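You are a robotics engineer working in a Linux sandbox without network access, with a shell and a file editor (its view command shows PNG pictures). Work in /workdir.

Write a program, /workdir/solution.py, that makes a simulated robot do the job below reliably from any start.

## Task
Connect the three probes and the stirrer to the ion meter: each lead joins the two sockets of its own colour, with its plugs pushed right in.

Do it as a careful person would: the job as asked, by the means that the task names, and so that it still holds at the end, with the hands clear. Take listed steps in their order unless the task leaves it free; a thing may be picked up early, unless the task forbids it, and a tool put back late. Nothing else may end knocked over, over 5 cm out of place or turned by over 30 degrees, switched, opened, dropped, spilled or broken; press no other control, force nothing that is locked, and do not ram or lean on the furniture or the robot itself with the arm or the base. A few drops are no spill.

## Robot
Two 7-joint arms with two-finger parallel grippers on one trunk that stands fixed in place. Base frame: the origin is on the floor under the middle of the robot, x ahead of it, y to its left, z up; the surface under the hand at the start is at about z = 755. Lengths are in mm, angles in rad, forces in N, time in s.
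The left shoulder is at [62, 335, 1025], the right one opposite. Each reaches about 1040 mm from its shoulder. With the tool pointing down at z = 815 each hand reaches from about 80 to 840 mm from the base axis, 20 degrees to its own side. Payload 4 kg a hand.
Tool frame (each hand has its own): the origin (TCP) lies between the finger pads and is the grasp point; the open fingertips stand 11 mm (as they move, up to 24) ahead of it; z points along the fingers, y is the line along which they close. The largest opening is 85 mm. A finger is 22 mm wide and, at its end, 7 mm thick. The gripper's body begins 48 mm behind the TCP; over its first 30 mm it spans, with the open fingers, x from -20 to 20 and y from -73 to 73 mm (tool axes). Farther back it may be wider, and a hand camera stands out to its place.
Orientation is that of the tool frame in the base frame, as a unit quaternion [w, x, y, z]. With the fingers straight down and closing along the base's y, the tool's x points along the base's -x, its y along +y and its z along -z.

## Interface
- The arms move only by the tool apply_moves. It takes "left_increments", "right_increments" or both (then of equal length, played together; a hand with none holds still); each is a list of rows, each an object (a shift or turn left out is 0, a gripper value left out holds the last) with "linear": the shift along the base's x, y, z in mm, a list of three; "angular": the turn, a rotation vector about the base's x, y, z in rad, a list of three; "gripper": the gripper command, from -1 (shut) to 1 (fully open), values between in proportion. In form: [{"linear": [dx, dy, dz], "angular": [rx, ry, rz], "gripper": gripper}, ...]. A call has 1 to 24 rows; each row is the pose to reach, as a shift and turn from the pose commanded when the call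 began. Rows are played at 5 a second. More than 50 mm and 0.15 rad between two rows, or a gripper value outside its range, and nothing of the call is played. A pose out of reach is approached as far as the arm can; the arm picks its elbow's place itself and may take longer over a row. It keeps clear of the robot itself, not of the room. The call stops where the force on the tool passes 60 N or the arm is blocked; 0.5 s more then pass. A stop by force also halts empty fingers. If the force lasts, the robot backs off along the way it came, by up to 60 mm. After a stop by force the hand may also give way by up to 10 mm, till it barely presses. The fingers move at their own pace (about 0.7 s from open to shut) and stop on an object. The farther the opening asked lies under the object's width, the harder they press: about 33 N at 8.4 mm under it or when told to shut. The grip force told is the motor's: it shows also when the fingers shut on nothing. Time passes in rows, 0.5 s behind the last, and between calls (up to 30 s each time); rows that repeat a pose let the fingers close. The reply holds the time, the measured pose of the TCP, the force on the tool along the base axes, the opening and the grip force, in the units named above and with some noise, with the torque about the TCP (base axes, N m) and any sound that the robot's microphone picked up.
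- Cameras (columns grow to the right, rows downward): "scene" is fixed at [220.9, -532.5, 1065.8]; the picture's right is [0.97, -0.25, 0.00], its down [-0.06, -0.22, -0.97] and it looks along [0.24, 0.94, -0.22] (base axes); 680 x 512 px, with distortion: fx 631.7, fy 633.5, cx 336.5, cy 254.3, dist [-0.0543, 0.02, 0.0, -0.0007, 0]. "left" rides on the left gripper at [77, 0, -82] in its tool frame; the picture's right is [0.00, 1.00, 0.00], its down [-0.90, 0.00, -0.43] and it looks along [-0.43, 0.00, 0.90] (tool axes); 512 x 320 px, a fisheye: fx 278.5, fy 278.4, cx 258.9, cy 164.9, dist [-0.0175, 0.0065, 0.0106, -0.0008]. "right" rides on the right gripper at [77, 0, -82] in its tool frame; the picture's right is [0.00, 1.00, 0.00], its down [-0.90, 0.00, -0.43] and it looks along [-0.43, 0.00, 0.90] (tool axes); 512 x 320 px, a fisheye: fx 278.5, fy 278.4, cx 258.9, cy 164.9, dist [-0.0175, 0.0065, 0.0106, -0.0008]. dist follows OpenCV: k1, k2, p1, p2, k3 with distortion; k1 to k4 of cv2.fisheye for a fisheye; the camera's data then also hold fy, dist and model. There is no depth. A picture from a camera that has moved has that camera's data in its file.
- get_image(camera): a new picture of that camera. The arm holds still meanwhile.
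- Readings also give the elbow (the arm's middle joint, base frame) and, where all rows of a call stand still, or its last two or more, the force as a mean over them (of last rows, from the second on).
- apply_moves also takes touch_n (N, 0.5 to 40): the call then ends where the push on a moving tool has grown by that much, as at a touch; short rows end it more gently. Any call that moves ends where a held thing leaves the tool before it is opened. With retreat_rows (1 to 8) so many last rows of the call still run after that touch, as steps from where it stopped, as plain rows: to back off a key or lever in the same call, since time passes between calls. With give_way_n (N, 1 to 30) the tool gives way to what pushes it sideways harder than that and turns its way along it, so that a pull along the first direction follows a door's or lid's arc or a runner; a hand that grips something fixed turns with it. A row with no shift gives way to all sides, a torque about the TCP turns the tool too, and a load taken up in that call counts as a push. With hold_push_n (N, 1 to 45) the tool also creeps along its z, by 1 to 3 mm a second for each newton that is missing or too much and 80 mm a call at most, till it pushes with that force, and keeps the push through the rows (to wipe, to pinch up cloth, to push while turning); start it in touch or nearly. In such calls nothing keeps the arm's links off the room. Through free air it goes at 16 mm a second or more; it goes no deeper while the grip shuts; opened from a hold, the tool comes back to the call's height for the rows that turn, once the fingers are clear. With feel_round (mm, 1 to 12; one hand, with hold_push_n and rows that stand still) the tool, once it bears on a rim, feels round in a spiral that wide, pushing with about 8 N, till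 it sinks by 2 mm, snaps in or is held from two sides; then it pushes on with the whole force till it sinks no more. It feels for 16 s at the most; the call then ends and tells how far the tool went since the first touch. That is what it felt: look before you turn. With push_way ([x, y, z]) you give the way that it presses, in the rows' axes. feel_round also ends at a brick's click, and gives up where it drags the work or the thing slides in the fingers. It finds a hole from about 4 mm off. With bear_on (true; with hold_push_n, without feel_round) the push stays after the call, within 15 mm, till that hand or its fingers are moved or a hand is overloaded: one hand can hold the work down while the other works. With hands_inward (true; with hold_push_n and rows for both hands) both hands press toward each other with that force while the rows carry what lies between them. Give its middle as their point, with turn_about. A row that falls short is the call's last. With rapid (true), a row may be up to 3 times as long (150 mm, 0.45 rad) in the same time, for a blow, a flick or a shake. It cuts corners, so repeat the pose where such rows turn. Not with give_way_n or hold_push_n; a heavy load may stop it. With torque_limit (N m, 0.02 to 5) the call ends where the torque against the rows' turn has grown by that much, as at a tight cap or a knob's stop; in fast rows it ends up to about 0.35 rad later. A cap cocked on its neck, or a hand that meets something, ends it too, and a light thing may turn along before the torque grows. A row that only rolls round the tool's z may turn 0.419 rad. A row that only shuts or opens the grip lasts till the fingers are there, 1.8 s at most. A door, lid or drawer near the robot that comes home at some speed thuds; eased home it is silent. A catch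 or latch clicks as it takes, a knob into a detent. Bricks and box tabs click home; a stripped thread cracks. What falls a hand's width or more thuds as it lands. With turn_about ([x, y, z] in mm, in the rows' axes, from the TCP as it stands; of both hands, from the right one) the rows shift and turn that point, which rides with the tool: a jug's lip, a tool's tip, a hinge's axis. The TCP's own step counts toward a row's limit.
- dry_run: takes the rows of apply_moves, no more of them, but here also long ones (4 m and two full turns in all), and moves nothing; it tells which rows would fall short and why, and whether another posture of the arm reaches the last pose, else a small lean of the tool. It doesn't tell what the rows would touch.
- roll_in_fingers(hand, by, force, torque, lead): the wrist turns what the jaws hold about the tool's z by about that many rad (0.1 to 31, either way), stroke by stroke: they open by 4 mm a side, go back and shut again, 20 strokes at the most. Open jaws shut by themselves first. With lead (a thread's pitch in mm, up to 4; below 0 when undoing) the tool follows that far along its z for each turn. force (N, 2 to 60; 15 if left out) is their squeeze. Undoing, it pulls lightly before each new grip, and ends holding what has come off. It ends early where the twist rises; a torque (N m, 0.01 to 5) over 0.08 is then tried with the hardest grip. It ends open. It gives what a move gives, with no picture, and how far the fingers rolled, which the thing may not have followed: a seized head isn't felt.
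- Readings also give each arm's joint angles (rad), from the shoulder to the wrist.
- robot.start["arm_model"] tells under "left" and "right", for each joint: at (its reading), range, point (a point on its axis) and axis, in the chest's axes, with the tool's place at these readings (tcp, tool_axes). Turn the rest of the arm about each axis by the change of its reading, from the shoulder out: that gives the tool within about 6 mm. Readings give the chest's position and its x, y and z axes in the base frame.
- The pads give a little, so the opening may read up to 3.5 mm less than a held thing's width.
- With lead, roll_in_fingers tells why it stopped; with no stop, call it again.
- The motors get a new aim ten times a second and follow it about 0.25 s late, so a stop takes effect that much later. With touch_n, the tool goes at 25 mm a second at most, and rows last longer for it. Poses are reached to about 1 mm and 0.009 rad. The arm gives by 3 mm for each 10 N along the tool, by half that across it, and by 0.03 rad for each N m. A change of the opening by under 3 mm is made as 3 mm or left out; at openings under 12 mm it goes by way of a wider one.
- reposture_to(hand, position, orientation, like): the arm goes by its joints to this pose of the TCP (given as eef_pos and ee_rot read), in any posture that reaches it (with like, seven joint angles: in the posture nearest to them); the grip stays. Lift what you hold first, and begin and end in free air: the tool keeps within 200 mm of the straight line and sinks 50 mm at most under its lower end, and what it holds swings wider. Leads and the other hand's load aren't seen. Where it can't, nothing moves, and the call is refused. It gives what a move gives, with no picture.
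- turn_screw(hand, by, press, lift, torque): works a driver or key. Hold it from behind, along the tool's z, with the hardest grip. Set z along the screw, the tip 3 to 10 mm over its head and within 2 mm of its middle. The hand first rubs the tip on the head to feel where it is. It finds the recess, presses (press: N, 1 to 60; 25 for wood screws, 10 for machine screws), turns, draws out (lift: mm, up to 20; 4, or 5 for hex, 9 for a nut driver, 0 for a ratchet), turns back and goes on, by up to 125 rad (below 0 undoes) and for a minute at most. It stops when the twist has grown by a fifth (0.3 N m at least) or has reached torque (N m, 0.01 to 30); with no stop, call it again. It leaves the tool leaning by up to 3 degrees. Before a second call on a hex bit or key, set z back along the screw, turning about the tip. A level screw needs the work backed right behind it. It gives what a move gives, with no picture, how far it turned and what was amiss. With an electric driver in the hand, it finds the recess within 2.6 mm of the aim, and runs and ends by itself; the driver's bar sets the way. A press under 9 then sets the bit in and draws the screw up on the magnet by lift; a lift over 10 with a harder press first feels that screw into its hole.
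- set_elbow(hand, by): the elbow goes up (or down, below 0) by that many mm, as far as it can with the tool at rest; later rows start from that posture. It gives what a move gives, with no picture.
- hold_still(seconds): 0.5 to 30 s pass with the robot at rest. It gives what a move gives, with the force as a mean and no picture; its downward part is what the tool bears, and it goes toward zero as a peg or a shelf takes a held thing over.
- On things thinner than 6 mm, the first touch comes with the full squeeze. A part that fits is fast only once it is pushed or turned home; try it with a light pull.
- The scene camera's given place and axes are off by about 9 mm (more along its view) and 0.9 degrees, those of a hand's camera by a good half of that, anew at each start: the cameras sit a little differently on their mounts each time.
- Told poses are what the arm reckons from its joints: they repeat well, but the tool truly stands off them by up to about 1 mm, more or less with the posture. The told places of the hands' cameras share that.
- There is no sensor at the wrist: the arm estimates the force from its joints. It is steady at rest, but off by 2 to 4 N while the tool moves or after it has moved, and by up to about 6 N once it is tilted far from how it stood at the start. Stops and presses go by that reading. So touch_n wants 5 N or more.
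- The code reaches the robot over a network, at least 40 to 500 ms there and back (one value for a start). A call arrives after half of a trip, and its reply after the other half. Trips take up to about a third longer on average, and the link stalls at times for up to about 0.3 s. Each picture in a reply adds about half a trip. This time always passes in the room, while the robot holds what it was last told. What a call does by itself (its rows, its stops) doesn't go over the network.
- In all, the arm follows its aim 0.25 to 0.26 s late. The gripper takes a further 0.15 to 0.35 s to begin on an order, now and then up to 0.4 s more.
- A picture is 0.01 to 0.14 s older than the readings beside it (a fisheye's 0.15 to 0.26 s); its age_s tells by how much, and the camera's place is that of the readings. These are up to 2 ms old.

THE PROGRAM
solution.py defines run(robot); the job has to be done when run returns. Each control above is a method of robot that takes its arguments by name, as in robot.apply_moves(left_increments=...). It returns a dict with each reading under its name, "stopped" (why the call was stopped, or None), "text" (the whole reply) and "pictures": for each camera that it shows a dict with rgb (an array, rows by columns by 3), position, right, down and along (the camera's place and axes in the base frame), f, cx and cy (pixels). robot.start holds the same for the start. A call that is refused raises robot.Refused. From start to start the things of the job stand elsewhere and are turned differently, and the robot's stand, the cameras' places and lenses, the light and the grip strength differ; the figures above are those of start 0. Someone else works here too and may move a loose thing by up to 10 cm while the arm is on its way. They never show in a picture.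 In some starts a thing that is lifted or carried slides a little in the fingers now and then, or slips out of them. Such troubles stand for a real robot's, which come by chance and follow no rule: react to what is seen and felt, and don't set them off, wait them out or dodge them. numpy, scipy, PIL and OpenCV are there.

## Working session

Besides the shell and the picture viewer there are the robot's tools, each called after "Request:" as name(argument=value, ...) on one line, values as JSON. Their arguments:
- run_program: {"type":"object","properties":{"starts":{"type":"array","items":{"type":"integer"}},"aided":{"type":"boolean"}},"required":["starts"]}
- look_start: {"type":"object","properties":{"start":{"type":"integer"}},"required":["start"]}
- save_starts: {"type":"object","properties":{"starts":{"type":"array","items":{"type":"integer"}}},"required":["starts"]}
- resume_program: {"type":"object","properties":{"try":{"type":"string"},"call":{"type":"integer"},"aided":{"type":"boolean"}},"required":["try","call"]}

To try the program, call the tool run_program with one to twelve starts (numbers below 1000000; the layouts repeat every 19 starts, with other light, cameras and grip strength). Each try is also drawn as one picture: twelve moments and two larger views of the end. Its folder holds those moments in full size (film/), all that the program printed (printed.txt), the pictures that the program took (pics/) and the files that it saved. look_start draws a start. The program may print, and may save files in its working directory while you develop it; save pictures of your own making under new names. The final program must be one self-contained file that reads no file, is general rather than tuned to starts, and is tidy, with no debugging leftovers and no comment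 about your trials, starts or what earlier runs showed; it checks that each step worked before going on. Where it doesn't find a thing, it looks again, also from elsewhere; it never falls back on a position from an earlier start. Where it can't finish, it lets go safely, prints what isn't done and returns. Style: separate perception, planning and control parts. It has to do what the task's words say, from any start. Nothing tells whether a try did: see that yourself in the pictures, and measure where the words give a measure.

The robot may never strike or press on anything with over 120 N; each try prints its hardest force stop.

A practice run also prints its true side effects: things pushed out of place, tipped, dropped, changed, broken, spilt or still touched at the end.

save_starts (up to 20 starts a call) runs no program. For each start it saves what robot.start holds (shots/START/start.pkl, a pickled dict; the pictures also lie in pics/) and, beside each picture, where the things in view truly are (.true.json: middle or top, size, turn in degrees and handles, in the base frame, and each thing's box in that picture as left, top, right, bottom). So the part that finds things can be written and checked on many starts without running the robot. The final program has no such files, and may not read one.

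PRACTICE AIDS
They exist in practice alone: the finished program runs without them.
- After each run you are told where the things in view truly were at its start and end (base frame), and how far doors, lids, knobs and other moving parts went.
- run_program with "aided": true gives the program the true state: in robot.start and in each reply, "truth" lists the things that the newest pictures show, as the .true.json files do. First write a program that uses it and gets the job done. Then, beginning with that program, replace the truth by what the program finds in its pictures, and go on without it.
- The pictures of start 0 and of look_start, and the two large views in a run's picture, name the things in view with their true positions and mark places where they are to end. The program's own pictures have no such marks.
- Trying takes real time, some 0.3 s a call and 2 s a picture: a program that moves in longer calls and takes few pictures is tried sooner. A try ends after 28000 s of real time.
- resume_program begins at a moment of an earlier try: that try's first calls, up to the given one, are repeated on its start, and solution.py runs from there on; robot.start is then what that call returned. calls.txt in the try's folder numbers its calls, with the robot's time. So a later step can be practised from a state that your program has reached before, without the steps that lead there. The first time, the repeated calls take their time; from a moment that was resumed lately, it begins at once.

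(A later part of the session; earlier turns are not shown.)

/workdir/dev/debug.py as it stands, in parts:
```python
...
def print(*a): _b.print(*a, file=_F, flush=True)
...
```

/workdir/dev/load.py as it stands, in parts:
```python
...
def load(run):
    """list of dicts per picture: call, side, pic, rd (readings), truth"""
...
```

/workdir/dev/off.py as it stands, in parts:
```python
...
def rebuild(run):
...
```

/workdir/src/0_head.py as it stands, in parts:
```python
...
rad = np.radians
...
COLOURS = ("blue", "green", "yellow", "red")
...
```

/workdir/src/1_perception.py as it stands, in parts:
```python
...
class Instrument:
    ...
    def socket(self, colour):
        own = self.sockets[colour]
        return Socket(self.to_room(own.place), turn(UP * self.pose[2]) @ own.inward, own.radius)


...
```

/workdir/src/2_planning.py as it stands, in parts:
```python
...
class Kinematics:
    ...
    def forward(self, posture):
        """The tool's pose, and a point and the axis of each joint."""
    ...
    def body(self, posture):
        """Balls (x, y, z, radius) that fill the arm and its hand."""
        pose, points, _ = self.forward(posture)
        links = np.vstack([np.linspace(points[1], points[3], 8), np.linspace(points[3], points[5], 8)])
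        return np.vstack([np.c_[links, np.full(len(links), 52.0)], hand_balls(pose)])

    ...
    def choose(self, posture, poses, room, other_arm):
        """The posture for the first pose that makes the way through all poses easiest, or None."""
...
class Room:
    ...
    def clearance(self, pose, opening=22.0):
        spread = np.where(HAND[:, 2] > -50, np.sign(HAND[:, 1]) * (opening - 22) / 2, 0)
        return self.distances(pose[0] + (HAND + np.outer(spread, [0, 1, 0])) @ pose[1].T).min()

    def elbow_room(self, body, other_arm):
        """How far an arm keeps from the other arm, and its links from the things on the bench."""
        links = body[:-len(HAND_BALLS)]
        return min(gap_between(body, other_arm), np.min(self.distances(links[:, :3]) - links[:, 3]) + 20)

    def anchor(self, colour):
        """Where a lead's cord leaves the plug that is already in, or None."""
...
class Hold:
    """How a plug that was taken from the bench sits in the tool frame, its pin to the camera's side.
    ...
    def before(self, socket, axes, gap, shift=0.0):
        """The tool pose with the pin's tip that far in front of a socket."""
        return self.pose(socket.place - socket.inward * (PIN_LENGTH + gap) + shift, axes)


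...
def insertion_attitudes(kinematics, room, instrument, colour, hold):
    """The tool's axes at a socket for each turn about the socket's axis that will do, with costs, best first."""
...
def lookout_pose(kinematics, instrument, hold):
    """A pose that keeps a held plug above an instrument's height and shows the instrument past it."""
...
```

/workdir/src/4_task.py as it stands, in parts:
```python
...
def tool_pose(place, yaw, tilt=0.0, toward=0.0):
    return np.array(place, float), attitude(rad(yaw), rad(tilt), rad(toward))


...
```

```bash
cd /workdir && cat src/4_task.py
```

```text
# ======================================================================
# The job
# ======================================================================

def tool_pose(place, yaw, tilt=0.0, toward=0.0):
    return np.array(place, float), attitude(rad(yaw), rad(tilt), rad(toward))


PARKED = {"left": tool_pose((370, 440, 1090), 90), "right": tool_pose((320, -200, 1090), 150)}
OVERVIEWS = {
    "left": [tool_pose((420, 330, 1080), 140, 25), tool_pose((480, 400, 1090), 140, 35, -10),
             tool_pose((460, 230, 1090), 130, 30), tool_pose((370, 380, 1080), 140, 5)],
    "right": [tool_pose((370, 0, 1070), 180, 22), tool_pose((380, 70, 1060), 180, 38),
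              tool_pose((350, -100, 1080), 180, 35), tool_pose((340, 20, 1080), 180, 5)],
}

# Target in the instrument's frame, distance, and in degrees: bearing, slant, roll and depth.
CALIBRATION_VIEWS = {
    "probe stand": [((25, -20, 100), 270, 0, 42, 135, 20), ((0, -40, 34), 190, -10, 40, 155, 25),
                    ((55, 0, 165), 150, -20, 30, 165, 25), ((55, 0, 165), 200, 0, 12, 80, 5),
                    ((55, 0, 165), 160, 0, 10, 0, 12), ((55, 0, 165), 220, 0, 22, -50, 8),
                    ((0, -40, 34), 170, 0, 20, 0, 3), ((25, -20, 100), 270, -20, 35, 110, 10)],
    "ion meter": [((0, 0, 34), 250, 5, 48, 175, 20), ((0, 0, 34), 230, 25, 42, 115, 5),
                  ((0, 0, 34), 230, -15, 42, 115, 5), ((0, 0, 34), 240, 15, 35, 55, 8),
                  ((0, 0, 34), 160, 0, 21, 0, 4), ((0, 0, 34), 220, 0, 25, -50, 8),
                  ((0, 0, 34), 230, -10, 40, 0, 0), ((0, 0, 34), 230, -25, 38, -90, 5)],
}
PROBE_VIEWS = [((55, 0, 165), 205, 0, 12, 90, 8), ((55, 0, 165), 220, -20, 20, 120, 8), ((55, 0, 165), 220, 0, 10, 0, 12)]
INSPECTION_VIEWS = {
    "probe stand": [((25, -20, 110), 300, -10, 50, 160, 20), ((25, -20, 110), 300, -35, 45, 150, 20),
                    ((25, -20, 110), 300, 15, 45, 135, 20), ((25, -20, 110), 330, -20, 35, 110, 10)],
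    "ion meter": [((-15, 0, 34), 260, 0, 20, 175, 20), ((-15, 0, 34), 260, 25, 25, 115, 5),
                  ((-15, 0, 34), 280, 0, 12, 0, 8)],
}

SEATED_GAP = 3.0

# A way to get at a loose plug. Without a grasp, the plug is first to be drawn out by its cord.
Choice = namedtuple("Choice", "delay cost colour arm grasp bench", defaults=[None] * 3)


class Job:
    def __init__(self, robot):
        self.room, self.link = Room(), Link(robot)
        self.left, self.right = Arm(self.link, "left", self.room), Arm(self.link, "right", self.room)
        self.left.other, self.right.other = self.right, self.left
        self.arm_for = {self.room.meter: self.right, self.room.stand: self.left}
        self.working, self.pops = None, 0
        self.tries, self.misses, self.laid = Counter(), Counter(), Counter()

    def inserter(self, instrument, colour):
        """The right hand serves the level sockets if it can, which leaves the left one room to brace."""
        arm = self.left if instrument.sockets[colour].upright else self.right
        return arm if insertion_attitudes(arm.kinematics, self.room, instrument, colour, Hold()) else arm.other

    def take_turn(self, arm):
        """Clears the bench of the other arm."""
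        if self.working not in (None, arm):
            self.working.travel(PARKED[self.working.side])
        self.working = arm

    # ---- finding things

    def find(self, arm, wanted):
        """Looks from one place after another until the instruments are found."""
        self.take_turn(arm)
        missing = list(wanted)
        for view in arm.views_from(OVERVIEWS[arm.side], opening=0):
            for instrument in list(missing):
                if instrument.sockets:
                    limits = (380, -250), (850, 600), rad(np.arange(-60, 61, 3))
                else:
                    limits = (380, -350), (800, 100), [0.0]
                place, match = search_instrument(instrument, [view], *limits)
                D(arm.side, instrument.name, place[:2], round(np.degrees(place[2])), round(match, 2))
                if match > 0.7:
                    instrument.pose = place
                    missing.remove(instrument)
            if not missing:
                return
        raise Setback(f"the {missing[0].name} is not to be seen")

    def views_of(self, instrument, plans):
        """Pictures of an instrument from those of the planned places that its arm can get to."""
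        self.take_turn(self.arm_for[instrument])
        poses = (viewing_pose(instrument.to_room(target), distance, instrument.pose[2] + rad(toward), *rad(angles))
                 for target, distance, toward, *angles in plans)
        return self.arm_for[instrument].views_from(pose for pose in poses if self.room.clearance(pose) > 25)

    def calibrate(self, instrument):
        arm = self.arm_for[instrument]
        mount = calibrate(list(islice(self.views_of(instrument, CALIBRATION_VIEWS[instrument.name]), 6)), instrument)
        if mount is None:
            self.find(arm, [instrument])
            raise Setback(f"the {arm.side} camera could not be checked on the {instrument.name}")
        arm.mount, arm.calibrated = mount, True
        D(arm.side, 'mount', mount[:3], np.degrees(mount[3:]), instrument.pose[:2], round(np.degrees(instrument.pose[2]), 1))

    def survey(self):
        """Finds what is not yet known: the instruments, and how the cameras sit on the hands."""
        room = self.room
        for arm, things in ((self.right, (room.meter, room.neighbour)), (self.left, (room.stand,))):
            if any(thing.pose is None for thing in things):
                self.find(arm, [thing for thing in things if thing.pose is None])
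        room.front, room.left = room.neighbour.pose[0] - 200, room.neighbour.pose[1] + 755
        for instrument in (room.stand, room.meter):
            if not self.arm_for[instrument].calibrated:
                self.calibrate(instrument)

    def locate_probes(self):
        """Corrects the stand's pose by the probes' holes, as far as no cord hides them."""
        stand, shown = self.room.stand, False
        for view in self.views_of(stand, PROBE_VIEWS):
            if refine_instrument([view], stand, 14, 8.0) - {"red"}:
                return
            shown = shown or follow_instrument(stand, view)
        D('   no probe hole seen', shown)
        if not shown:
            self.find(self.left, [stand])

    def bench_maps(self, arm):
        """Maps of one part of the bench after another, from the arm's own side on."""
        self.take_turn(arm)
        x, y = max(self.room.neighbour.pose[0] - 130, 345), self.room.neighbour.pose[1]
        yaw, shifts = (-np.pi / 2, (50, 190, -60, 320)) if arm is self.right else (np.pi / 2, (560, 420, 640, 280))
        poses = [viewing_pose(np.array([x, y + shift, PLUG_REST_Z]), 310, yaw, 0, 0, rad(12)) for shift in shifts]
        return (BenchMap(view, self.room.instruments) for view in arm.views_from(poses, opening=70))

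    def choices(self, instrument, colours, bench):
        """The ways to get at the loose plugs that a map allows. The stand is served in order, from right to left."""
        room = self.room
        for rank, colour in enumerate(colours):
            plug = min(bench.plugs(colour), key=lambda plug: plug.place[1], default=None)
            delay = 8 * self.tries[instrument, colour] + 60 * rank * (instrument is room.stand)
            if plug is None:
                yield Choice(delay, 45, colour)
                continue
            delay -= urgency(instrument, plug) if instrument is room.meter else 0
            wrong_end = 20 * (room.anchor(colour) is None and plug.place[1] > room.meter.pose[1] + 160)
            inserter, other_leads, cramped = self.inserter(instrument, colour), bench.leads_but(colour), True
            for arm in (inserter, inserter.other):
                grasp, cost = choose_grasp(arm.kinematics, room, plug_grasps(plug), other_leads)
                if grasp is not None:
                    cost += wrong_end + 4 * (arm is not inserter) + 7 * self.misses[arm, instrument, colour]
                    D('  ', colour, arm.side, plug.place[:2], round(np.degrees(plug.yaw)), 'cost %.1f %+.1f' % (cost, delay)) if cost > 5 and arm is inserter and delay < 50 else None
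                    cramped = False
                    yield Choice(delay, cost, colour, arm, grasp, bench)
            yield Choice(delay, 3 * wrong_end + (-10 if cramped else 24), colour)

    def next_plug(self, instrument, colours):
        """Looks over the bench until an easy plug shows. Gives the best choice, and all the maps."""
        found, maps = [], []
        for bench in self.bench_maps(self.arm_for[instrument]):
            maps.append(bench)
            found += self.choices(instrument, colours, bench)
            found.sort(key=lambda choice: choice.delay + choice.cost)
            if found[0].grasp is not None and found[0].cost < 14:
                break
        if not found:
            raise Setback(f"the bench before the {instrument.name} cannot be seen")
        return found[0], maps

    # ---- handling a lead

    def close_look(self, arm, grasp, onward):
        """Brings the open hand over a grasp, and maps the bench from there."""
        self.take_turn(arm)
        hover = shifted(grasp.pose, UP * 70 - heading(grasp.yaw) * 15)
        if not arm.kinematics.can_take(hover) or self.room.clearance(hover, 46) < 5:
            hover = shifted(grasp.pose, UP * 50)
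        arm.travel(hover, onward=[grasp.pose, *onward])
        return BenchMap(arm.look(opening=46), self.room.instruments)

    def fetch(self, instrument, colour, maps):
        """Draws a plug that is hidden or cannot be taken into the open by its cord."""
        room, arms = self.room, (self.arm_for[instrument], self.arm_for[instrument].other)
        points, other_leads = np.vstack([m.lead(colour) for m in maps]), np.vstack([m.leads_but(colour) for m in maps])
        points = points[points[:, 0] > room.front - 10]
        if len(points) < 200:
            raise Setback(f"the {colour} lead is not to be seen")
        cord = Cord(colour, points, room.anchor(colour))
        spared = (60 if cord.hidden < 40 else 25) + 35 * (self.tries["fetch", colour] % 4)
        self.tries["fetch", colour] += 1
        plans = [(*choose_grasp(arm.kinematics, room, cord_grasps(cord, spared), other_leads), arm) for arm in arms]
        for grasp, _, arm in sorted(plans, key=lambda plan: plan[1] + 3 * (plan[2] is not self.working)):
            goal = grasp and drag_pose(arm.kinematics, room, grasp, cord, other_leads)
            if goal:
                break
        else:
            raise Setback(f"there is no room to draw on the {colour} cord")
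        D('fetch', arm.side, colour, 'end', cord.end[:2], 'len %.0f+%.0f' % (cord.along.max(), cord.hidden), 'pinch', grasp.plug.place[:2], round(np.degrees(grasp.yaw)), 'cost %.1f' % _, 'to', goal[0])
        points = self.close_look(arm, grasp, [goal]).lead(colour)
        points = points[np.linalg.norm(points - grasp.plug.place, axis=1) < 22]
        if len(points) < 60:
            raise Setback(f"the {colour} cord is no longer where it was")
        near = Cord(colour, points)
        aside = (near.piece(near.nearest(grasp.plug.place))[0] - grasp.plug.place) @ grasp.pose[1][:, 1]
        pose = shifted(grasp.pose, grasp.pose[1][:, 1] * aside)
        arm.go(shifted(pose, UP * 40), opening=grasp.opening, touch_n=14)
        height = arm.touch_down(pose)
        arm.play([shifted(arm.pose, UP * 0.5)])
        arm.grip(0)
        D('   aside %.1f height %.1f' % (aside, height), 'opening', arm.reading('opening'))
        try:
            arm.go(shifted(arm.pose, UP * (goal[0][2] - arm.place[2])), touch_n=10)
            arm.play(straight_path(arm.pose, goal, 20.0), touch_n=8)
            D('   drawn to', arm.place, 'F', arm.force, 'opening', arm.reading('opening'))
        finally:
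            arm.let_go()

    def pick(self, arm, grasp, onward):
        """Takes a plug from the bench after a close look. Gives how it is held."""
        colour, bench = grasp.plug.colour, self.close_look(arm, grasp, onward)
        plugs = [plug for plug in bench.plugs(colour) if np.linalg.norm(plug.place - grasp.plug.place) < 20]
        if not plugs:
            raise Setback(f"the {colour} plug is no longer where it was")
        grasp, cost = choose_grasp(arm.kinematics, self.room, plug_grasps(plugs[0]), bench.leads_but(colour))
        if cost > 30:
            raise Setback(f"there is no room to take the {colour} plug")
        D('pick', arm.side, colour, plugs[0].place[:2], round(np.degrees(plugs[0].yaw)), 'tilt/skew', np.degrees([grasp.tilt, grasp.skew]), grasp.offset, 'cost %.1f' % cost, 'HIGH' if grasp.rise else '', T(colour, plugs[0].place))
        arm.go(shifted(grasp.pose, UP * 40), opening=grasp.opening)
        height = arm.touch_down(grasp.pose, beyond=0.0 if grasp.rise else 7.0)
        if height < -1 or not grasp.rise:
            arm.play([shifted(arm.pose, UP * 0.5)])
        opening = arm.grip(0)
        D('   height %.1f' % height, 'opening', opening, 'grip', arm.reading('gripper_force'))
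        if opening < 9:
            raise Setback(f"the fingers missed the {colour} plug")
        hold = grasp.hold
        hold.face = hold.face - hold.top * 0.3
        hold.square = hold.square and abs(height) < 2.5 and opening < 13.5
        return hold

    def check_hold(self, arm, view, colour, hold):
        """Corrects the hold by what the camera shows."""
        place, axes = arm.pose_in(view)
        if not arm.holds_plug:
            raise Setback(f"the {colour} plug has left the fingers")
        slid = measure_barrel(view, colour, place + axes @ hold.face, axes @ hold.axis)
        if slid is None:
            hold.square = False
            raise Setback(f"the {colour} plug lies askew in the fingers")
        hold.face = hold.face + hold.axis * slid
        aside = barrel_shift(view, colour, place + axes @ hold.face, axes @ hold.axis)
        if aside is not None:
            hold.face[1] = np.clip(hold.face[1] + aside @ axes[:, 1], -1.5, 1.5)
        if abs(slid) > 1.5: D('   held: back %.1f side %.1f opening' % ((hold.face - FINGER_CORNER) @ hold.axis, hold.face[1]), arm.reading('opening'), TH(colour, arm, hold))

    def lay_down(self, arm, taker, plug, hold, other_leads):
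        """Puts a held plug where it is easy to take again; else back where it lay, or near its other end."""
        room, anchor = self.room, self.room.anchor(plug.colour)
        least_shift = 30 * self.laid[plug.colour, anchor is None]
        self.laid[plug.colour, anchor is None] += 1
        near = room.meter.to_room((-110, 130, GRIP_HEIGHT))
        for spot in (plug, Plug(plug.colour, near, np.pi / 2)):
            pose = free_place(arm.kinematics, taker.kinematics, room, hold, spot, other_leads, min(least_shift, 90))
            try:
                pose = pose or hold.lying(plug.face, plug.yaw)
                D('lay down at', pose[0], round(np.degrees(bearing(pose[1][:, 0]))))
                arm.travel(shifted(pose, UP * 45), anchor=anchor)
                arm.touch_down(pose)
                arm.grip(30)
                arm.go(shifted(arm.pose, UP * 70))
                return
            except Setback as setback:
                print(setback)
                if not arm.holds_plug:
                    return
        arm.let_go()

    def sight(self, arm, instrument, colour, hold, onward):
        """Makes sure from above, with the plug in the hand, that the instrument is still in its place."""
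        for _ in range(3):
            pose, was = lookout_pose(arm.kinematics, instrument, hold), instrument.pose
            if pose is None:
                return
            arm.travel(pose, onward=onward, anchor=self.room.anchor(colour))
            view = arm.look()
            self.check_hold(arm, view, colour, hold)
            if len(refine_instrument([view], instrument, 14, 8.0)) < 2 and not follow_instrument(instrument, view):
                break
            if np.linalg.norm(instrument.pose[:2] - was[:2]) > 2: D('   sight moved', instrument.pose[:2] - was[:2], round(np.degrees(instrument.pose[2] - was[2]), 1))
            if np.linalg.norm(instrument.pose[:2] - was[:2]) < 25:
                return
        raise Setback(f"the {instrument.name} is not where it was")

    def stage(self, arm, instrument, colour, hold):
        """Brings the held plug before its socket. Gives the tool's axes there and the place to brace."""
        axes, brace = plan_insertion(arm, self.room, instrument, colour, hold)
        if axes is None:
            raise Setback(f"the {colour} socket of the {instrument.name} is out of reach")
        stages = [hold.before(instrument.socket(colour), axes, gap) for gap in (*STAGING_GAPS, 0)]
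        stages = [pose for pose in stages if arm.kinematics.can_take(pose)]
        arm.travel(stages[0], onward=stages[-1:], anchor=self.room.anchor(colour))
        return axes, brace

    @contextmanager
    def braced(self, helper, instrument, pose):
        """Has a hand hold the instrument down, if it can get to a place for that."""
        if pose is None or not helper.finds_way(shifted(pose, UP * 40), onward=[pose]):
            if helper is self.left or pose is not None: D('   NO BRACE', pose is None)
            yield
            return
        helper.play([helper.pose] * 3, opening=0)
        idle = helper.force
        try:
            if abs(helper.touch_down(pose)) > 7:
                raise Setback(f"the top of the {instrument.name} is not where it was")
            if not helper.bear_down(unit(-UP - 0.3 * heading(instrument.pose[2])), idle):
                raise Setback(f"the {helper.side} hand cannot hold the {instrument.name}")
            D('   brace', instrument.to_own(helper.place + helper.axes @ FINGER_CORNER), 'F', helper.force - idle, 'gap %.0f' % gap_between(helper.body, helper.other.body))
            yield
        finally:
            if (helper.force - idle)[2] < 18: D('   unbrace F', helper.force - idle)
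            helper.relax(idle)
            helper.go(shifted(pose, UP * 40))
            helper.travel(PARKED[helper.side])

    def aim(self, arm, instrument, colour, hold):
        """Looks at the held plug and at its socket together."""
        socket, view = instrument.socket(colour), arm.look()
        self.check_hold(arm, view, colour, hold)
        if not hold.fit:
            raise Setback(f"the {colour} plug has slid in the fingers")
        seen = colour in refine_instrument([view], instrument, 6, 1.0 if socket.upright else 2.0)
        if np.linalg.norm(instrument.socket(colour).place - socket.place) > 1.2: D('   aim', seen, 'moved', instrument.socket(colour).place - socket.place)
        if not (seen or socket.upright and shows_probe(view, socket, colour)):
            raise Setback(f"the {colour} socket of the {instrument.name} is not where it was")

    def insert(self, arm, instrument, colour, hold, axes):
        """Puts the held plug in its socket and lets go of it."""
        insertion = Insertion(arm, instrument.socket(colour), hold, axes)
        insertion.colour = colour  # D(
        if not insertion.run():
            raise Setback(f"the {colour} plug does not go into the {instrument.name}")
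        pushed_back = insertion.socket.inward * max(insertion.depth - PIN_LENGTH - 1, 0)
        instrument.pose = instrument.pose + np.r_[pushed_back[:2], 0]
        instrument.plugged.add(colour)
        arm.grip(28)
        arm.go(shifted(arm.pose, -axes[:, 2] * 60))

    def plug_in(self, arm, instrument, colour, hold, onward):
        """Carries a held plug to its socket and puts it in, trying again for as long as it sits well in the hand."""
        for _ in range(3):
            try:
                if not instrument.sockets[colour].upright:
                    self.sight(arm, instrument, colour, hold, onward)
                axes, brace = self.stage(arm, instrument, colour, hold)
                with self.braced(arm.other, instrument, brace):
                    self.aim(arm, instrument, colour, hold)
                    self.insert(arm, instrument, colour, hold, axes)
                return
            except Setback as setback:
                if colour in instrument.plugged or not (arm.holds_plug and hold.fit):
                    raise
                print(setback)
        raise Setback(f"the {colour} plug is to be taken anew")

    def transfer(self, instrument, arm, grasp, bench):
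        """Takes a plug and puts it in its socket, or where that will be easier."""
        colour, inserter = grasp.plug.colour, self.inserter(instrument, grasp.plug.colour)

        def seated(hold):
            if arm is not inserter or not hold.fit:
                return []
            attitudes = insertion_attitudes(arm.kinematics, self.room, instrument, colour, hold)
            return [hold.before(instrument.socket(colour), axes, 0) for _, axes in attitudes[:1]]

        self.misses[arm, instrument, colour] += 1
        if instrument.sockets[colour].upright and arm is inserter:
            self.locate_probes()
        hold = self.pick(arm, grasp, seated(grasp.hold))
        try:
            arm.go(shifted(arm.pose, UP * 55), step=15)
            if not arm.holds_plug:
                raise Setback(f"the {colour} plug has left the fingers")
            if hold.square:
                self.check_hold(arm, arm.look(), colour, hold)
            if seated(hold):
                self.misses[arm, instrument, colour] -= 1
                self.plug_in(arm, instrument, colour, hold, seated(hold))
            else:
                self.misses[arm, instrument, colour] -= 0.7 * (arm is inserter)
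                self.tries[instrument, colour] -= 0.8
        finally:
            if arm.holds_plug:
                self.lay_down(arm, inserter, grasp.plug, hold, bench.leads_but(colour))

    def connect(self, instrument, colours):
        """Takes the next step toward filling the instrument's sockets of these colours."""
        choice, maps = self.next_plug(instrument, colours)
        self.tries[instrument, choice.colour] += 1
        if choice.grasp is not None:
            self.transfer(instrument, choice.arm, choice.grasp, choice.bench)
        else:
            for arm in (self.left, self.right):
                self.misses[arm, instrument, choice.colour] /= 2
            self.fetch(instrument, choice.colour, maps)
            self.tries[instrument, choice.colour] -= 0.7

    # ---- the whole job

    def inspect(self):
        """Looks at the plugs that were put in, and strikes from the record those that are out again."""
        pops, doubts = self.link.count("pop"), []
        for instrument in (self.room.stand, self.room.meter):
            gaps = dict.fromkeys(instrument.plugged, np.inf)
            for view in self.views_of(instrument, INSPECTION_VIEWS[instrument.name]) if gaps else ():
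                for colour in gaps:
                    socket = instrument.socket(colour)
                    gap = measure_barrel(view, colour, socket.place, socket.inward)
                    gaps[colour] = min(gaps[colour], np.inf if gap is None else abs(gap))
                D('inspect', instrument.name, [(c, (lambda g: g and round(float(g), 1))(measure_barrel(view, c, instrument.socket(c).place, instrument.socket(c).inward))) for c in COLOURS if c in gaps])
                if max(gaps.values()) < SEATED_GAP - 9:  # D(
                    break  # D(
            doubts += [(gap, instrument, colour) for colour, gap in gaps.items() if gap > SEATED_GAP]
        for _, instrument, colour in sorted(doubts, key=lambda doubt: -doubt[0])[:pops - self.pops]:
            print(f"the {colour} plug has come out of the {instrument.name}")
            instrument.plugged.discard(colour)
        self.pops = pops

    def open_sockets(self):
        room = self.room
        for instrument, order in ((room.meter, COLOURS), (room.stand, COLOURS[::-1])):
            colours = [colour for colour in order if colour not in instrument.plugged]
            if colours:
                yield instrument, colours

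    def recover(self, setbacks):
        """Frees the working hand; after every third setback, also looks for the instruments anew."""
        arm = self.working
        try:
            if arm.reading("opening") < 26:
                arm.grip(28)
            if arm.place[2] < BENCH_Z + 90:
                arm.go(shifted(arm.pose, UP * 60), touch_n=15)
            if setbacks % 3 == 0:
                for instrument, arm in self.arm_for.items():
                    self.find(arm, [instrument])
        except Setback as setback:
            print(setback)

    def withdraw(self):
        """Takes both hands away from the work."""
        for arm in (self.left, self.right):
            try:
                if not arm.finds_way(PARKED[arm.side]):
                    arm.go(shifted(arm.pose, UP * max(PARKED[arm.side][0][2] - arm.place[2], 0)), touch_n=15)
            except Setback as setback:
                print(setback)

    def run(self):
        setbacks = 0
        for _ in range(40):
            try:
                self.survey()
                if self.link.count("pop") > self.pops or not any(self.open_sockets()):
                    self.inspect()
                if not any(self.open_sockets()):
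                    break
                self.connect(*next(self.open_sockets()))
            except Setback as setback:
                print(setback)
                if setback.__context__: D('  after:', setback.__context__)
                setbacks += 1
                self.recover(setbacks)
                if setbacks >= 5: break  # D(
        self.withdraw()
        for instrument, colours in self.open_sockets():
            print(f"Not done: no plug in the {instrument.name}'s socket of colour {', '.join(colours)}.")
        D('DONE', self.room.meter.plugged, self.room.stand.plugged, self.link.sounds)


def run(robot):
    Job(robot).run()
```

```bash
cd /workdir && ls; ls runs 2>/dev/null | tail -15; cat dev/off.py; cat dev/t28.py; cat dev/t26.py; cat dev/ed.py
```

```text
build.sh
dev
pics
runs
shots
solution.py
src
start0
v
020_start7
020_start8
020_start9
021_start100
021_start177
021_start255
021_start334
021_start412
021_start493
021_start565
021_start627
021_start704
021_start781
021_start858
021_start935
# offline rebuild of room + mounts from a run's debug.txt
exec(open('/workdir/dev/rl.py').read())
import re
def rebuild(run):
    pics,log=load(run); txt=open(f'/workdir/runs/{run}/debug.txt').read()
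    nums=lambda s:[float(x) for x in re.findall(r'-?\d+\.?\d*',s)]
    room=Room(); mounts={}
    for side,inst in (('left',room.stand),('right',room.meter)):
        v=nums(re.search(side+r' mount(.*)',txt).group(1)); mounts[side]=np.r_[v[:3],rad(v[3:6])]; inst.pose=np.r_[v[6:8],rad(v[8])]
    v=nums(re.findall(r'chromatograph(.*)',txt)[0]); room.neighbour.pose=np.r_[v[:2],0]
    room.front,room.left=v[0]-200,v[1]+755
    st=log[0][2]; K={s:Kinematics(st,s) for s in ('left','right')}
    def view(call):
        p=min(pics,key=lambda p:abs(p['call']-call)); return View(p['pic'],mounts[p['side']])
    return room,K,view,pics,log
exec(open('/workdir/dev/off.py').read())
for run,call,tilt in (('021_start858',307,38),('021_start935',319,38)):
    room,K,view,pics,log=rebuild(run); room.meter.plugged=set(COLOURS)
    rd=[r for n,k,r in log[:call+1] if 'time' in r][-1]; q=np.array(rd['right_joint angles']); other=K['left'].body(np.array(rd['left_joint angles'])); k=K['right']
    hold=Hold(rad(tilt)); pose=lookout_pose(k,room.stand,hold); att=insertion_attitudes(k,room,room.stand,'red',hold)
    goal=k.choose(q,[pose,hold.before(room.stand.socket('red'),att[0][1],0)],room,other); anchor=room.anchor('red')
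    print(run,rd['right_eef_pos'],q,'->',pose[0],goal,'anchor dist',np.linalg.norm(rd['right_eef_pos']-anchor).round(),np.linalg.norm(pose[0]-anchor).round())
    for d in DETOURS[:6]:
      for s in (True,False):
        way=k.way(q,goal,s,d,55)
        if not way: print(d,s,'none'); continue
        f=[k.forward(p) for p in way]
        print(d,s,'clear %.0f'%min(room.clearance(x[0]) for x in f),'minz %.0f minx %.0f'%(min(x[0][0][2] for x in f),min(x[0][0][0] for x in f)),'elbow z %.0f y %.0f'%(min(x[1][3,2] for x in f),max(abs(x[1][3,1]) for x in f)),'apart %.0f'%min(room.elbow_room(k.body(p),other) for p in way),'tether %.0f'%max(np.linalg.norm(x[0][0]-anchor) for x in f))
exec(open('/workdir/dev/load.py').read())
S=pickle.load(open('/tmp/set.pkl','rb'))[int(sys.argv[1])::2]
def expose(rgb,g): return (np.clip((rgb/255.)**2.2*g,0,1)**(1/2.2)*255).astype(np.uint8)
g=float(sys.argv[2]); T=[];F=[]
for s in S:
    room=Room()
    for i,p in zip((room.meter,room.stand,room.neighbour),s['poses']): i.pose=p
    for inst in (room.meter,room.stand):
        for c in COLOURS:
            if any(t['name'].startswith(c) and np.linalg.norm(t['centre']-inst.socket(c).place)<25 for t in s['truth']): inst.plugged.add(c)
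    v=View(dict(s['pic'],rgb=expose(s['pic']['rgb'],g)),s['mount']); b=BenchMap(v,room.instruments)
    for c in COLOURS:
        ts=[np.array(t['centre']) for t in s['truth'] if t['name'].startswith(c)]
        for p in b.plugs(c):
            patch=level_grid(p.place[:2]-6,p.place[:2]+6,PLUG_REST_Z,1.)
            ch=v.sample(v.chroma(c),patch).max(); val=v.sample(v.layer('value'),patch).max()
            pts=np.argwhere(b.solid[c])+b.low; cord=np.sum(np.linalg.norm(pts-(p.place-38*heading(p.yaw))[:2],axis=1)<20)
            row=(ch,val,ch/np.percentile(v.chroma(c),99.95),cord,*p.place[:2])
            (T if min([np.linalg.norm((p.place-t)[:2]) for t in ts],default=99)<12 else F).append((row,c,s['run'][9:],s['call']))
A=np.array([t[0] for t in T]); np.set_printoptions(precision=2)
print(len(T),'true percentiles 0,1,5,50\n',np.percentile(A[:,:4],[0,1,5,50],axis=0))
print('low cord',[(t[1:],t[0][3]) for t in T if t[0][3]<30][:8])
seen=set()
for f in F:
    k=(f[1],f[2],round(f[0][4]/30),round(f[0][5]/30))
    if k not in seen and 270<f[0][4]<790: seen.add(k); print(np.array(f[0]),*f[1:])
def edit(p,pairs):
    s=open(p).read()
    for a,b in pairs:
        if isinstance(a,tuple):
            assert s.count(a[0])==1,(p,s.count(a[0]),a[0]); i=s.index(a[0]); j=s.index(a[1],i+1) if a[1] else len(s); s=s[:i]+b+s[j:]
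        else:
            assert s.count(a)==1,(p,s.count(a),a); s=s.replace(a,b)
    open(p,'w').write(s)
```

```bash
cd /workdir && cat > dev/t29.py <<'EOF'
import pickle,glob,numpy as np
np.set_printoptions(precision=1,suppress=True,linewidth=170)
A=[]
for d in sorted(glob.glob('/workdir/runs/02[01]_*')):
    try: log=pickle.load(open(d+'/log.pkl','rb'))
    except Exception as e: continue
    for i,(n,k,r) in enumerate(log):
        if n=='reposture_to' and 'time' in r:
            s=k['hand']; A.append((np.linalg.norm(r[s+'_contact_force']),d[14:],i,s,r[s+'_opening'],r[s+'_contact_force']))
A.sort(key=lambda a:-a[0]); print(len(A),np.percentile([a[0] for a in A],[50,90,99,99.9]))
for a in A[:14]: print(round(a[0],1),*a[1:])
EOF
python3 dev/t29.py; python3 dev/t28.py; cat dev/rl.py
```

```text
4873 [1.8 3.1 4.7 8.6]
17.0 021_start412 523 left 72.8 [9.8, -13.9, -0.7]
13.3 021_start412 520 left 72.8 [8.3, -9.5, 4.3]
12.7 021_start412 521 left 72.4 [7.3, -9.4, 4.3]
12.5 021_start412 522 left 72.4 [7.2, -9.3, 4.2]
9.7 021_start412 524 left 72.1 [5.4, -5.3, 6.0]
8.5 021_start412 541 left 28.7 [3.5, -6.2, -4.6]
6.6 021_start100 34 left 0.0 [-0.4, -6.5, -0.8]
6.3 020_start15 613 left 11.9 [-4.9, 2.6, -3.0]
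6.3 020_start15 572 left 11.9 [-5.0, 1.2, -3.6]
6.1 021_start100 13 left 0.0 [-1.8, -5.8, 0.4]
6.0 021_start565 566 left 27.9 [0.0, -3.0, -5.2]
5.9 021_start100 35 left 0.0 [-2.2, -5.5, -0.2]
5.8 021_start100 14 left 0.0 [-1.3, -5.6, 1.0]
5.8 020_start11 146 left 0.0 [-4.5, -2.9, 2.1]
021_start858 [437.8, 461.8, 836.2] [ 1.   1.2 -0.1  0.6 -0.3  0.7  0.7] -> [479.2 310.6 982.6] [ 1.3  1.   0.1  0.6  0.7  1.3 -1.4] anchor dist 424.0 329.0
(0, 0, 0) True clear 96 minz 836 minx 437 elbow z 1159 y 15 apart 22 tether 425
(0, 0, 0) False clear 96 minz 836 minx 427 elbow z 1159 y 16 apart 27 tether 425
(0, 0, 50) True clear 96 minz 836 minx 437 elbow z 1159 y 19 apart -5 tether 425
(0, 0, 50) False clear 96 minz 836 minx 428 elbow z 1159 y 14 apart 4 tether 425
(-50, 0, 50) True clear 96 minz 836 minx 405 elbow z 1159 y 14 apart -21 tether 425
(-50, 0, 50) False clear 96 minz 836 minx 382 elbow z 1159 y 14 apart -20 tether 425
(0, 0, 110) True none
(0, 0, 110) False clear 96 minz 836 minx 427 elbow z 1159 y 19 apart -26 tether 425
(-70, 0, 110) True clear 96 minz 836 minx 386 elbow z 1159 y 14 apart -39 tether 436
(-70, 0, 110) False clear 96 minz 836 minx 363 elbow z 1159 y 14 apart -40 tether 436
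(0, -70, 70) True clear 96 minz 836 minx 437 elbow z 1159 y 51 apart 36 tether 425
(0, -70, 70) False clear 96 minz 836 minx 427 elbow z 1159 y 46 apart 32 tether 425
021_start935 [416.5, 459.8, 835.7] [ 1.1  1.2 -0.   0.7 -0.3  0.6  0.5] -> [413.  324.4 982.6] [ 1.4  0.9  0.1  1.   0.7  1.  -1.4] anchor dist 411.0 337.0
(0, 0, 0) True clear 49 minz 836 minx 413 elbow z 1187 y 17 apart -0 tether 411
(0, 0, 0) False clear 49 minz 836 minx 390 elbow z 1187 y 17 apart 6 tether 411
(0, 0, 50) True clear 49 minz 836 minx 413 elbow z 1187 y 17 apart -17 tether 411
(0, 0, 50) False clear 49 minz 836 minx 390 elbow z 1187 y 17 apart -19 tether 411
(-50, 0, 50) True clear 49 minz 836 minx 365 elbow z 1187 y 19 apart -29 tether 411
(-50, 0, 50) False clear 49 minz 836 minx 341 elbow z 1187 y 18 apart -15 tether 411
(0, 0, 110) True clear 49 minz 836 minx 413 elbow z 1187 y 21 apart -37 tether 414
(0, 0, 110) False clear 49 minz 836 minx 390 elbow z 1187 y 22 apart -27 tether 413
(-70, 0, 110) True clear 49 minz 836 minx 345 elbow z 1187 y 25 apart -52 tether 427
(-70, 0, 110) False clear 49 minz 836 minx 321 elbow z 1187 y 25 apart -32 tether 423
(0, -70, 70) True clear 49 minz 836 minx 413 elbow z 1187 y 66 apart 21 tether 411
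(0, -70, 70) False clear 49 minz 836 minx 390 elbow z 1187 y 62 apart 19 tether 411
exec(open('/workdir/dev/load.py').read())
exec(open('/workdir/src/4_task.py').read().split('class Job')[0])
st=pickle.load(open('/workdir/shots/0/start.pkl','rb'))
KR,KL=Kinematics(st,'right'),Kinematics(st,'left')
far=np.array([[0,0,-5000,1.]])
qL=KL.choose(np.array(st['left_joint angles']),[PARKED['left']],Room(),far); qR=KR.choose(np.array(st['right_joint angles']),[PARKED['right']],Room(),far)
KNOWN=[((628.7,160.6,-12.4),(586,388,7),(575,-60)),((499,124,-7),(511,345,-2),(475,-110)),((692,89,-5),(690,281,32),(625,-160)),((529,44,14),(497,283,14),(475,-160)),((587,98,-23),(580,310,0),(525,-110)),((600,62,-8),(646,260,2),(575,-160))]
def make(mp,sp,sw):
    room=Room(); room.meter.pose=np.r_[mp[:2],rad(mp[2])]; room.stand.pose=np.r_[sp[:2],rad(sp[2])]; room.neighbour.pose=np.array([sw[0]+2,sw[1]+25,0.]); room.left=sw[1]+780; room.front=sw[0]-200
    return room
def rooms(n,seed=0):
    rng=np.random.default_rng(seed)
    for k in KNOWN: yield make(*k)
    while n:
        sw=rng.choice([475,525,525,575,575,625]),rng.choice([-60,-110,-160,-160])
        ym,ys=rng.uniform(-25,25),rng.uniform(-32,32)
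        m=np.r_[sw[0]+rng.uniform(105,155),sw[1]+rng.uniform(190,245)]-85*heading(rad(ym))[:2]
        s=np.r_[sw[0]+rng.uniform(90,155),sw[1]+rng.uniform(405,500)]-80*heading(rad(ys))[:2]
        r=make((*m,ym),(*s,ys),sw)
        pts=r.meter.to_room([(x,y,30) for x in np.linspace(0,170,8) for y in (-105,105)])
        mp=r.meter.pose; r.meter.pose=None; d=r.distances(pts).min(); r.meter.pose=mp
        if d>12: n-=1; yield r
def name(r): return 'M(%d,%d,%d) S(%d,%d,%d)'%(*r.meter.pose[:2],np.degrees(r.meter.pose[2]),*r.stand.pose[:2],np.degrees(r.stand.pose[2]))
```

```bash
cd /workdir && cat > dev/t30.py <<'EOF'
exec(open('/workdir/dev/off.py').read())
for run,call,tilt in (('021_start858',307,38),('021_start935',319,38)):
    room,K,view,pics,log=rebuild(run); room.meter.plugged=set(COLOURS)
    rd=[r for n,k,r in log[:call+1] if 'time' in r][-1]; q=np.array(rd['right_joint angles']); k=K['right']
    for P in ((370,440,1090),(300,470,1100),(260,480,1100),(240,480,1150),(220,460,1100),(260,500,1200)):
      for yaw in (90,150):
        ql=K['left'].choose(np.array(rd['left_joint angles']),[tool_pose(P,yaw)],room,far)
        if ql is None: print(P,yaw,'none'); continue
        other=K['left'].body(ql)
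        hold=Hold(rad(tilt)); pose=lookout_pose(k,room.stand,hold); att=insertion_attitudes(k,room,room.stand,'red',hold)
        goal=k.choose(q,[pose,hold.before(room.stand.socket('red'),att[0][1],0)],room,other); anchor=room.anchor('red')
        way=k.way(q,goal,True,(0,0,0),55)
        print(run,P,yaw,'left',room.left,'clear %.0f'%room.clearance(tool_pose(P,yaw)),'apart %.0f'%min(room.elbow_room(k.body(p),other) for p in way),ql,K['left'].forward(ql)[1][3])
EOF
python3 dev/t30.py
```

```text
021_start858 (370, 440, 1090) 90 left 669.0 clear 130 apart 22 [ 0.4  0.   0.8  1.7 -0.   1.4 -1.2] [  79.3  329.1 1445. ]
021_start858 (370, 440, 1090) 150 left 669.0 clear 150 apart 9 [ 0.4  0.   0.8  1.7 -0.   1.4 -2.2] [  79.3  329.2 1445. ]
021_start858 (300, 470, 1100) 90 left 669.0 clear 100 apart 61 [-0.  -0.1  0.4  1.8  0.   1.5 -1.1] [  18.   335.1 1443.3]
021_start858 (300, 470, 1100) 150 left 669.0 clear 120 apart 48 [-0.  -0.1  0.4  1.8  0.   1.5 -2.2] [  18.   335.1 1443.3]
021_start858 (260, 480, 1100) 90 left 669.0 clear 90 apart 69 [ 0.1 -0.2  0.6  1.8  0.1  1.5 -1.1] [ -24.   347.9 1436.6]
021_start858 (260, 480, 1100) 150 left 669.0 clear 110 apart 63 [ 0.1 -0.2  0.6  1.8  0.1  1.5 -2.2] [ -24.   347.9 1436.6]
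021_start858 (240, 480, 1150) 90 left 669.0 clear 90 apart 73 [-0.1 -0.2  0.5  1.7  0.1  1.6 -1. ] [ -35.2  329.9 1434.6]
021_start858 (240, 480, 1150) 150 left 669.0 clear 110 apart 59 [-0.1 -0.2  0.5  1.7  0.1  1.6 -2.1] [ -35.2  329.9 1434.5]
021_start858 (220, 460, 1100) 90 left 669.0 clear 110 apart 55 [-0.2 -0.3  0.4  1.9  0.1  1.5 -1.1] [ -59.1  316.4 1428. ]
021_start858 (220, 460, 1100) 150 left 669.0 clear 130 apart 55 [-0.2 -0.3  0.4  1.9  0.1  1.5 -2.1] [ -59.1  316.4 1428. ]
021_start858 (260, 500, 1200) 90 left 669.0 clear 70 apart 104 [ 0.2 -0.2  0.7  1.5  0.1  1.8 -1. ] [  -6.7  348.8 1439.7]
021_start858 (260, 500, 1200) 150 left 669.0 clear 90 apart 76 [ 0.2 -0.2  0.7  1.5  0.1  1.8 -2.1] [  -6.7  348.8 1439.7]
021_start935 (370, 440, 1090) 90 left 678.0 clear 139 apart -1 [ 0.4  0.   0.8  1.7 -0.   1.4 -1.2] [  79.4  329.  1445.1]
021_start935 (370, 440, 1090) 150 left 678.0 clear 159 apart -4 [ 0.4  0.   0.8  1.7 -0.   1.4 -2.2] [  79.4  329.  1445.1]
021_start935 (300, 470, 1100) 90 left 678.0 clear 109 apart 57 [-0.  -0.1  0.4  1.8  0.   1.5 -1.1] [  18.1  334.9 1443.4]
021_start935 (300, 470, 1100) 150 left 678.0 clear 129 apart 56 [-0.  -0.1  0.4  1.8  0.   1.5 -2.1] [  18.1  334.9 1443.4]
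021_start935 (260, 480, 1100) 90 left 678.0 clear 99 apart 81 [ 0.1 -0.2  0.6  1.8  0.1  1.5 -1.1] [ -23.9  347.7 1436.7]
021_start935 (260, 480, 1100) 150 left 678.0 clear 119 apart 75 [ 0.1 -0.2  0.6  1.8  0.1  1.5 -2.2] [ -23.9  347.7 1436.7]
021_start935 (240, 480, 1150) 90 left 678.0 clear 99 apart 83 [-0.1 -0.2  0.5  1.7  0.1  1.6 -1. ] [ -35.   329.7 1434.6]
021_start935 (240, 480, 1150) 150 left 678.0 clear 119 apart 83 [-0.1 -0.2  0.5  1.7  0.1  1.6 -2.1] [ -35.1  329.7 1434.6]
021_start935 (220, 460, 1100) 90 left 678.0 clear 119 apart 79 [-0.2 -0.3  0.4  1.9  0.1  1.5 -1.1] [ -59.   316.2 1428.1]
021_start935 (220, 460, 1100) 150 left 678.0 clear 139 apart 70 [-0.2 -0.3  0.4  1.9  0.1  1.5 -2.1] [ -59.   316.2 1428.1]
021_start935 (260, 500, 1200) 90 left 678.0 clear 79 apart 74 [ 0.2 -0.2  0.7  1.5  0.1  1.8 -1. ] [  -6.6  348.6 1439.8]
021_start935 (260, 500, 1200) 150 left 678.0 clear 99 apart 74 [ 0.2 -0.2  0.7  1.5  0.1  1.8 -2.1] [  -6.6  348.6 1439.8]
```

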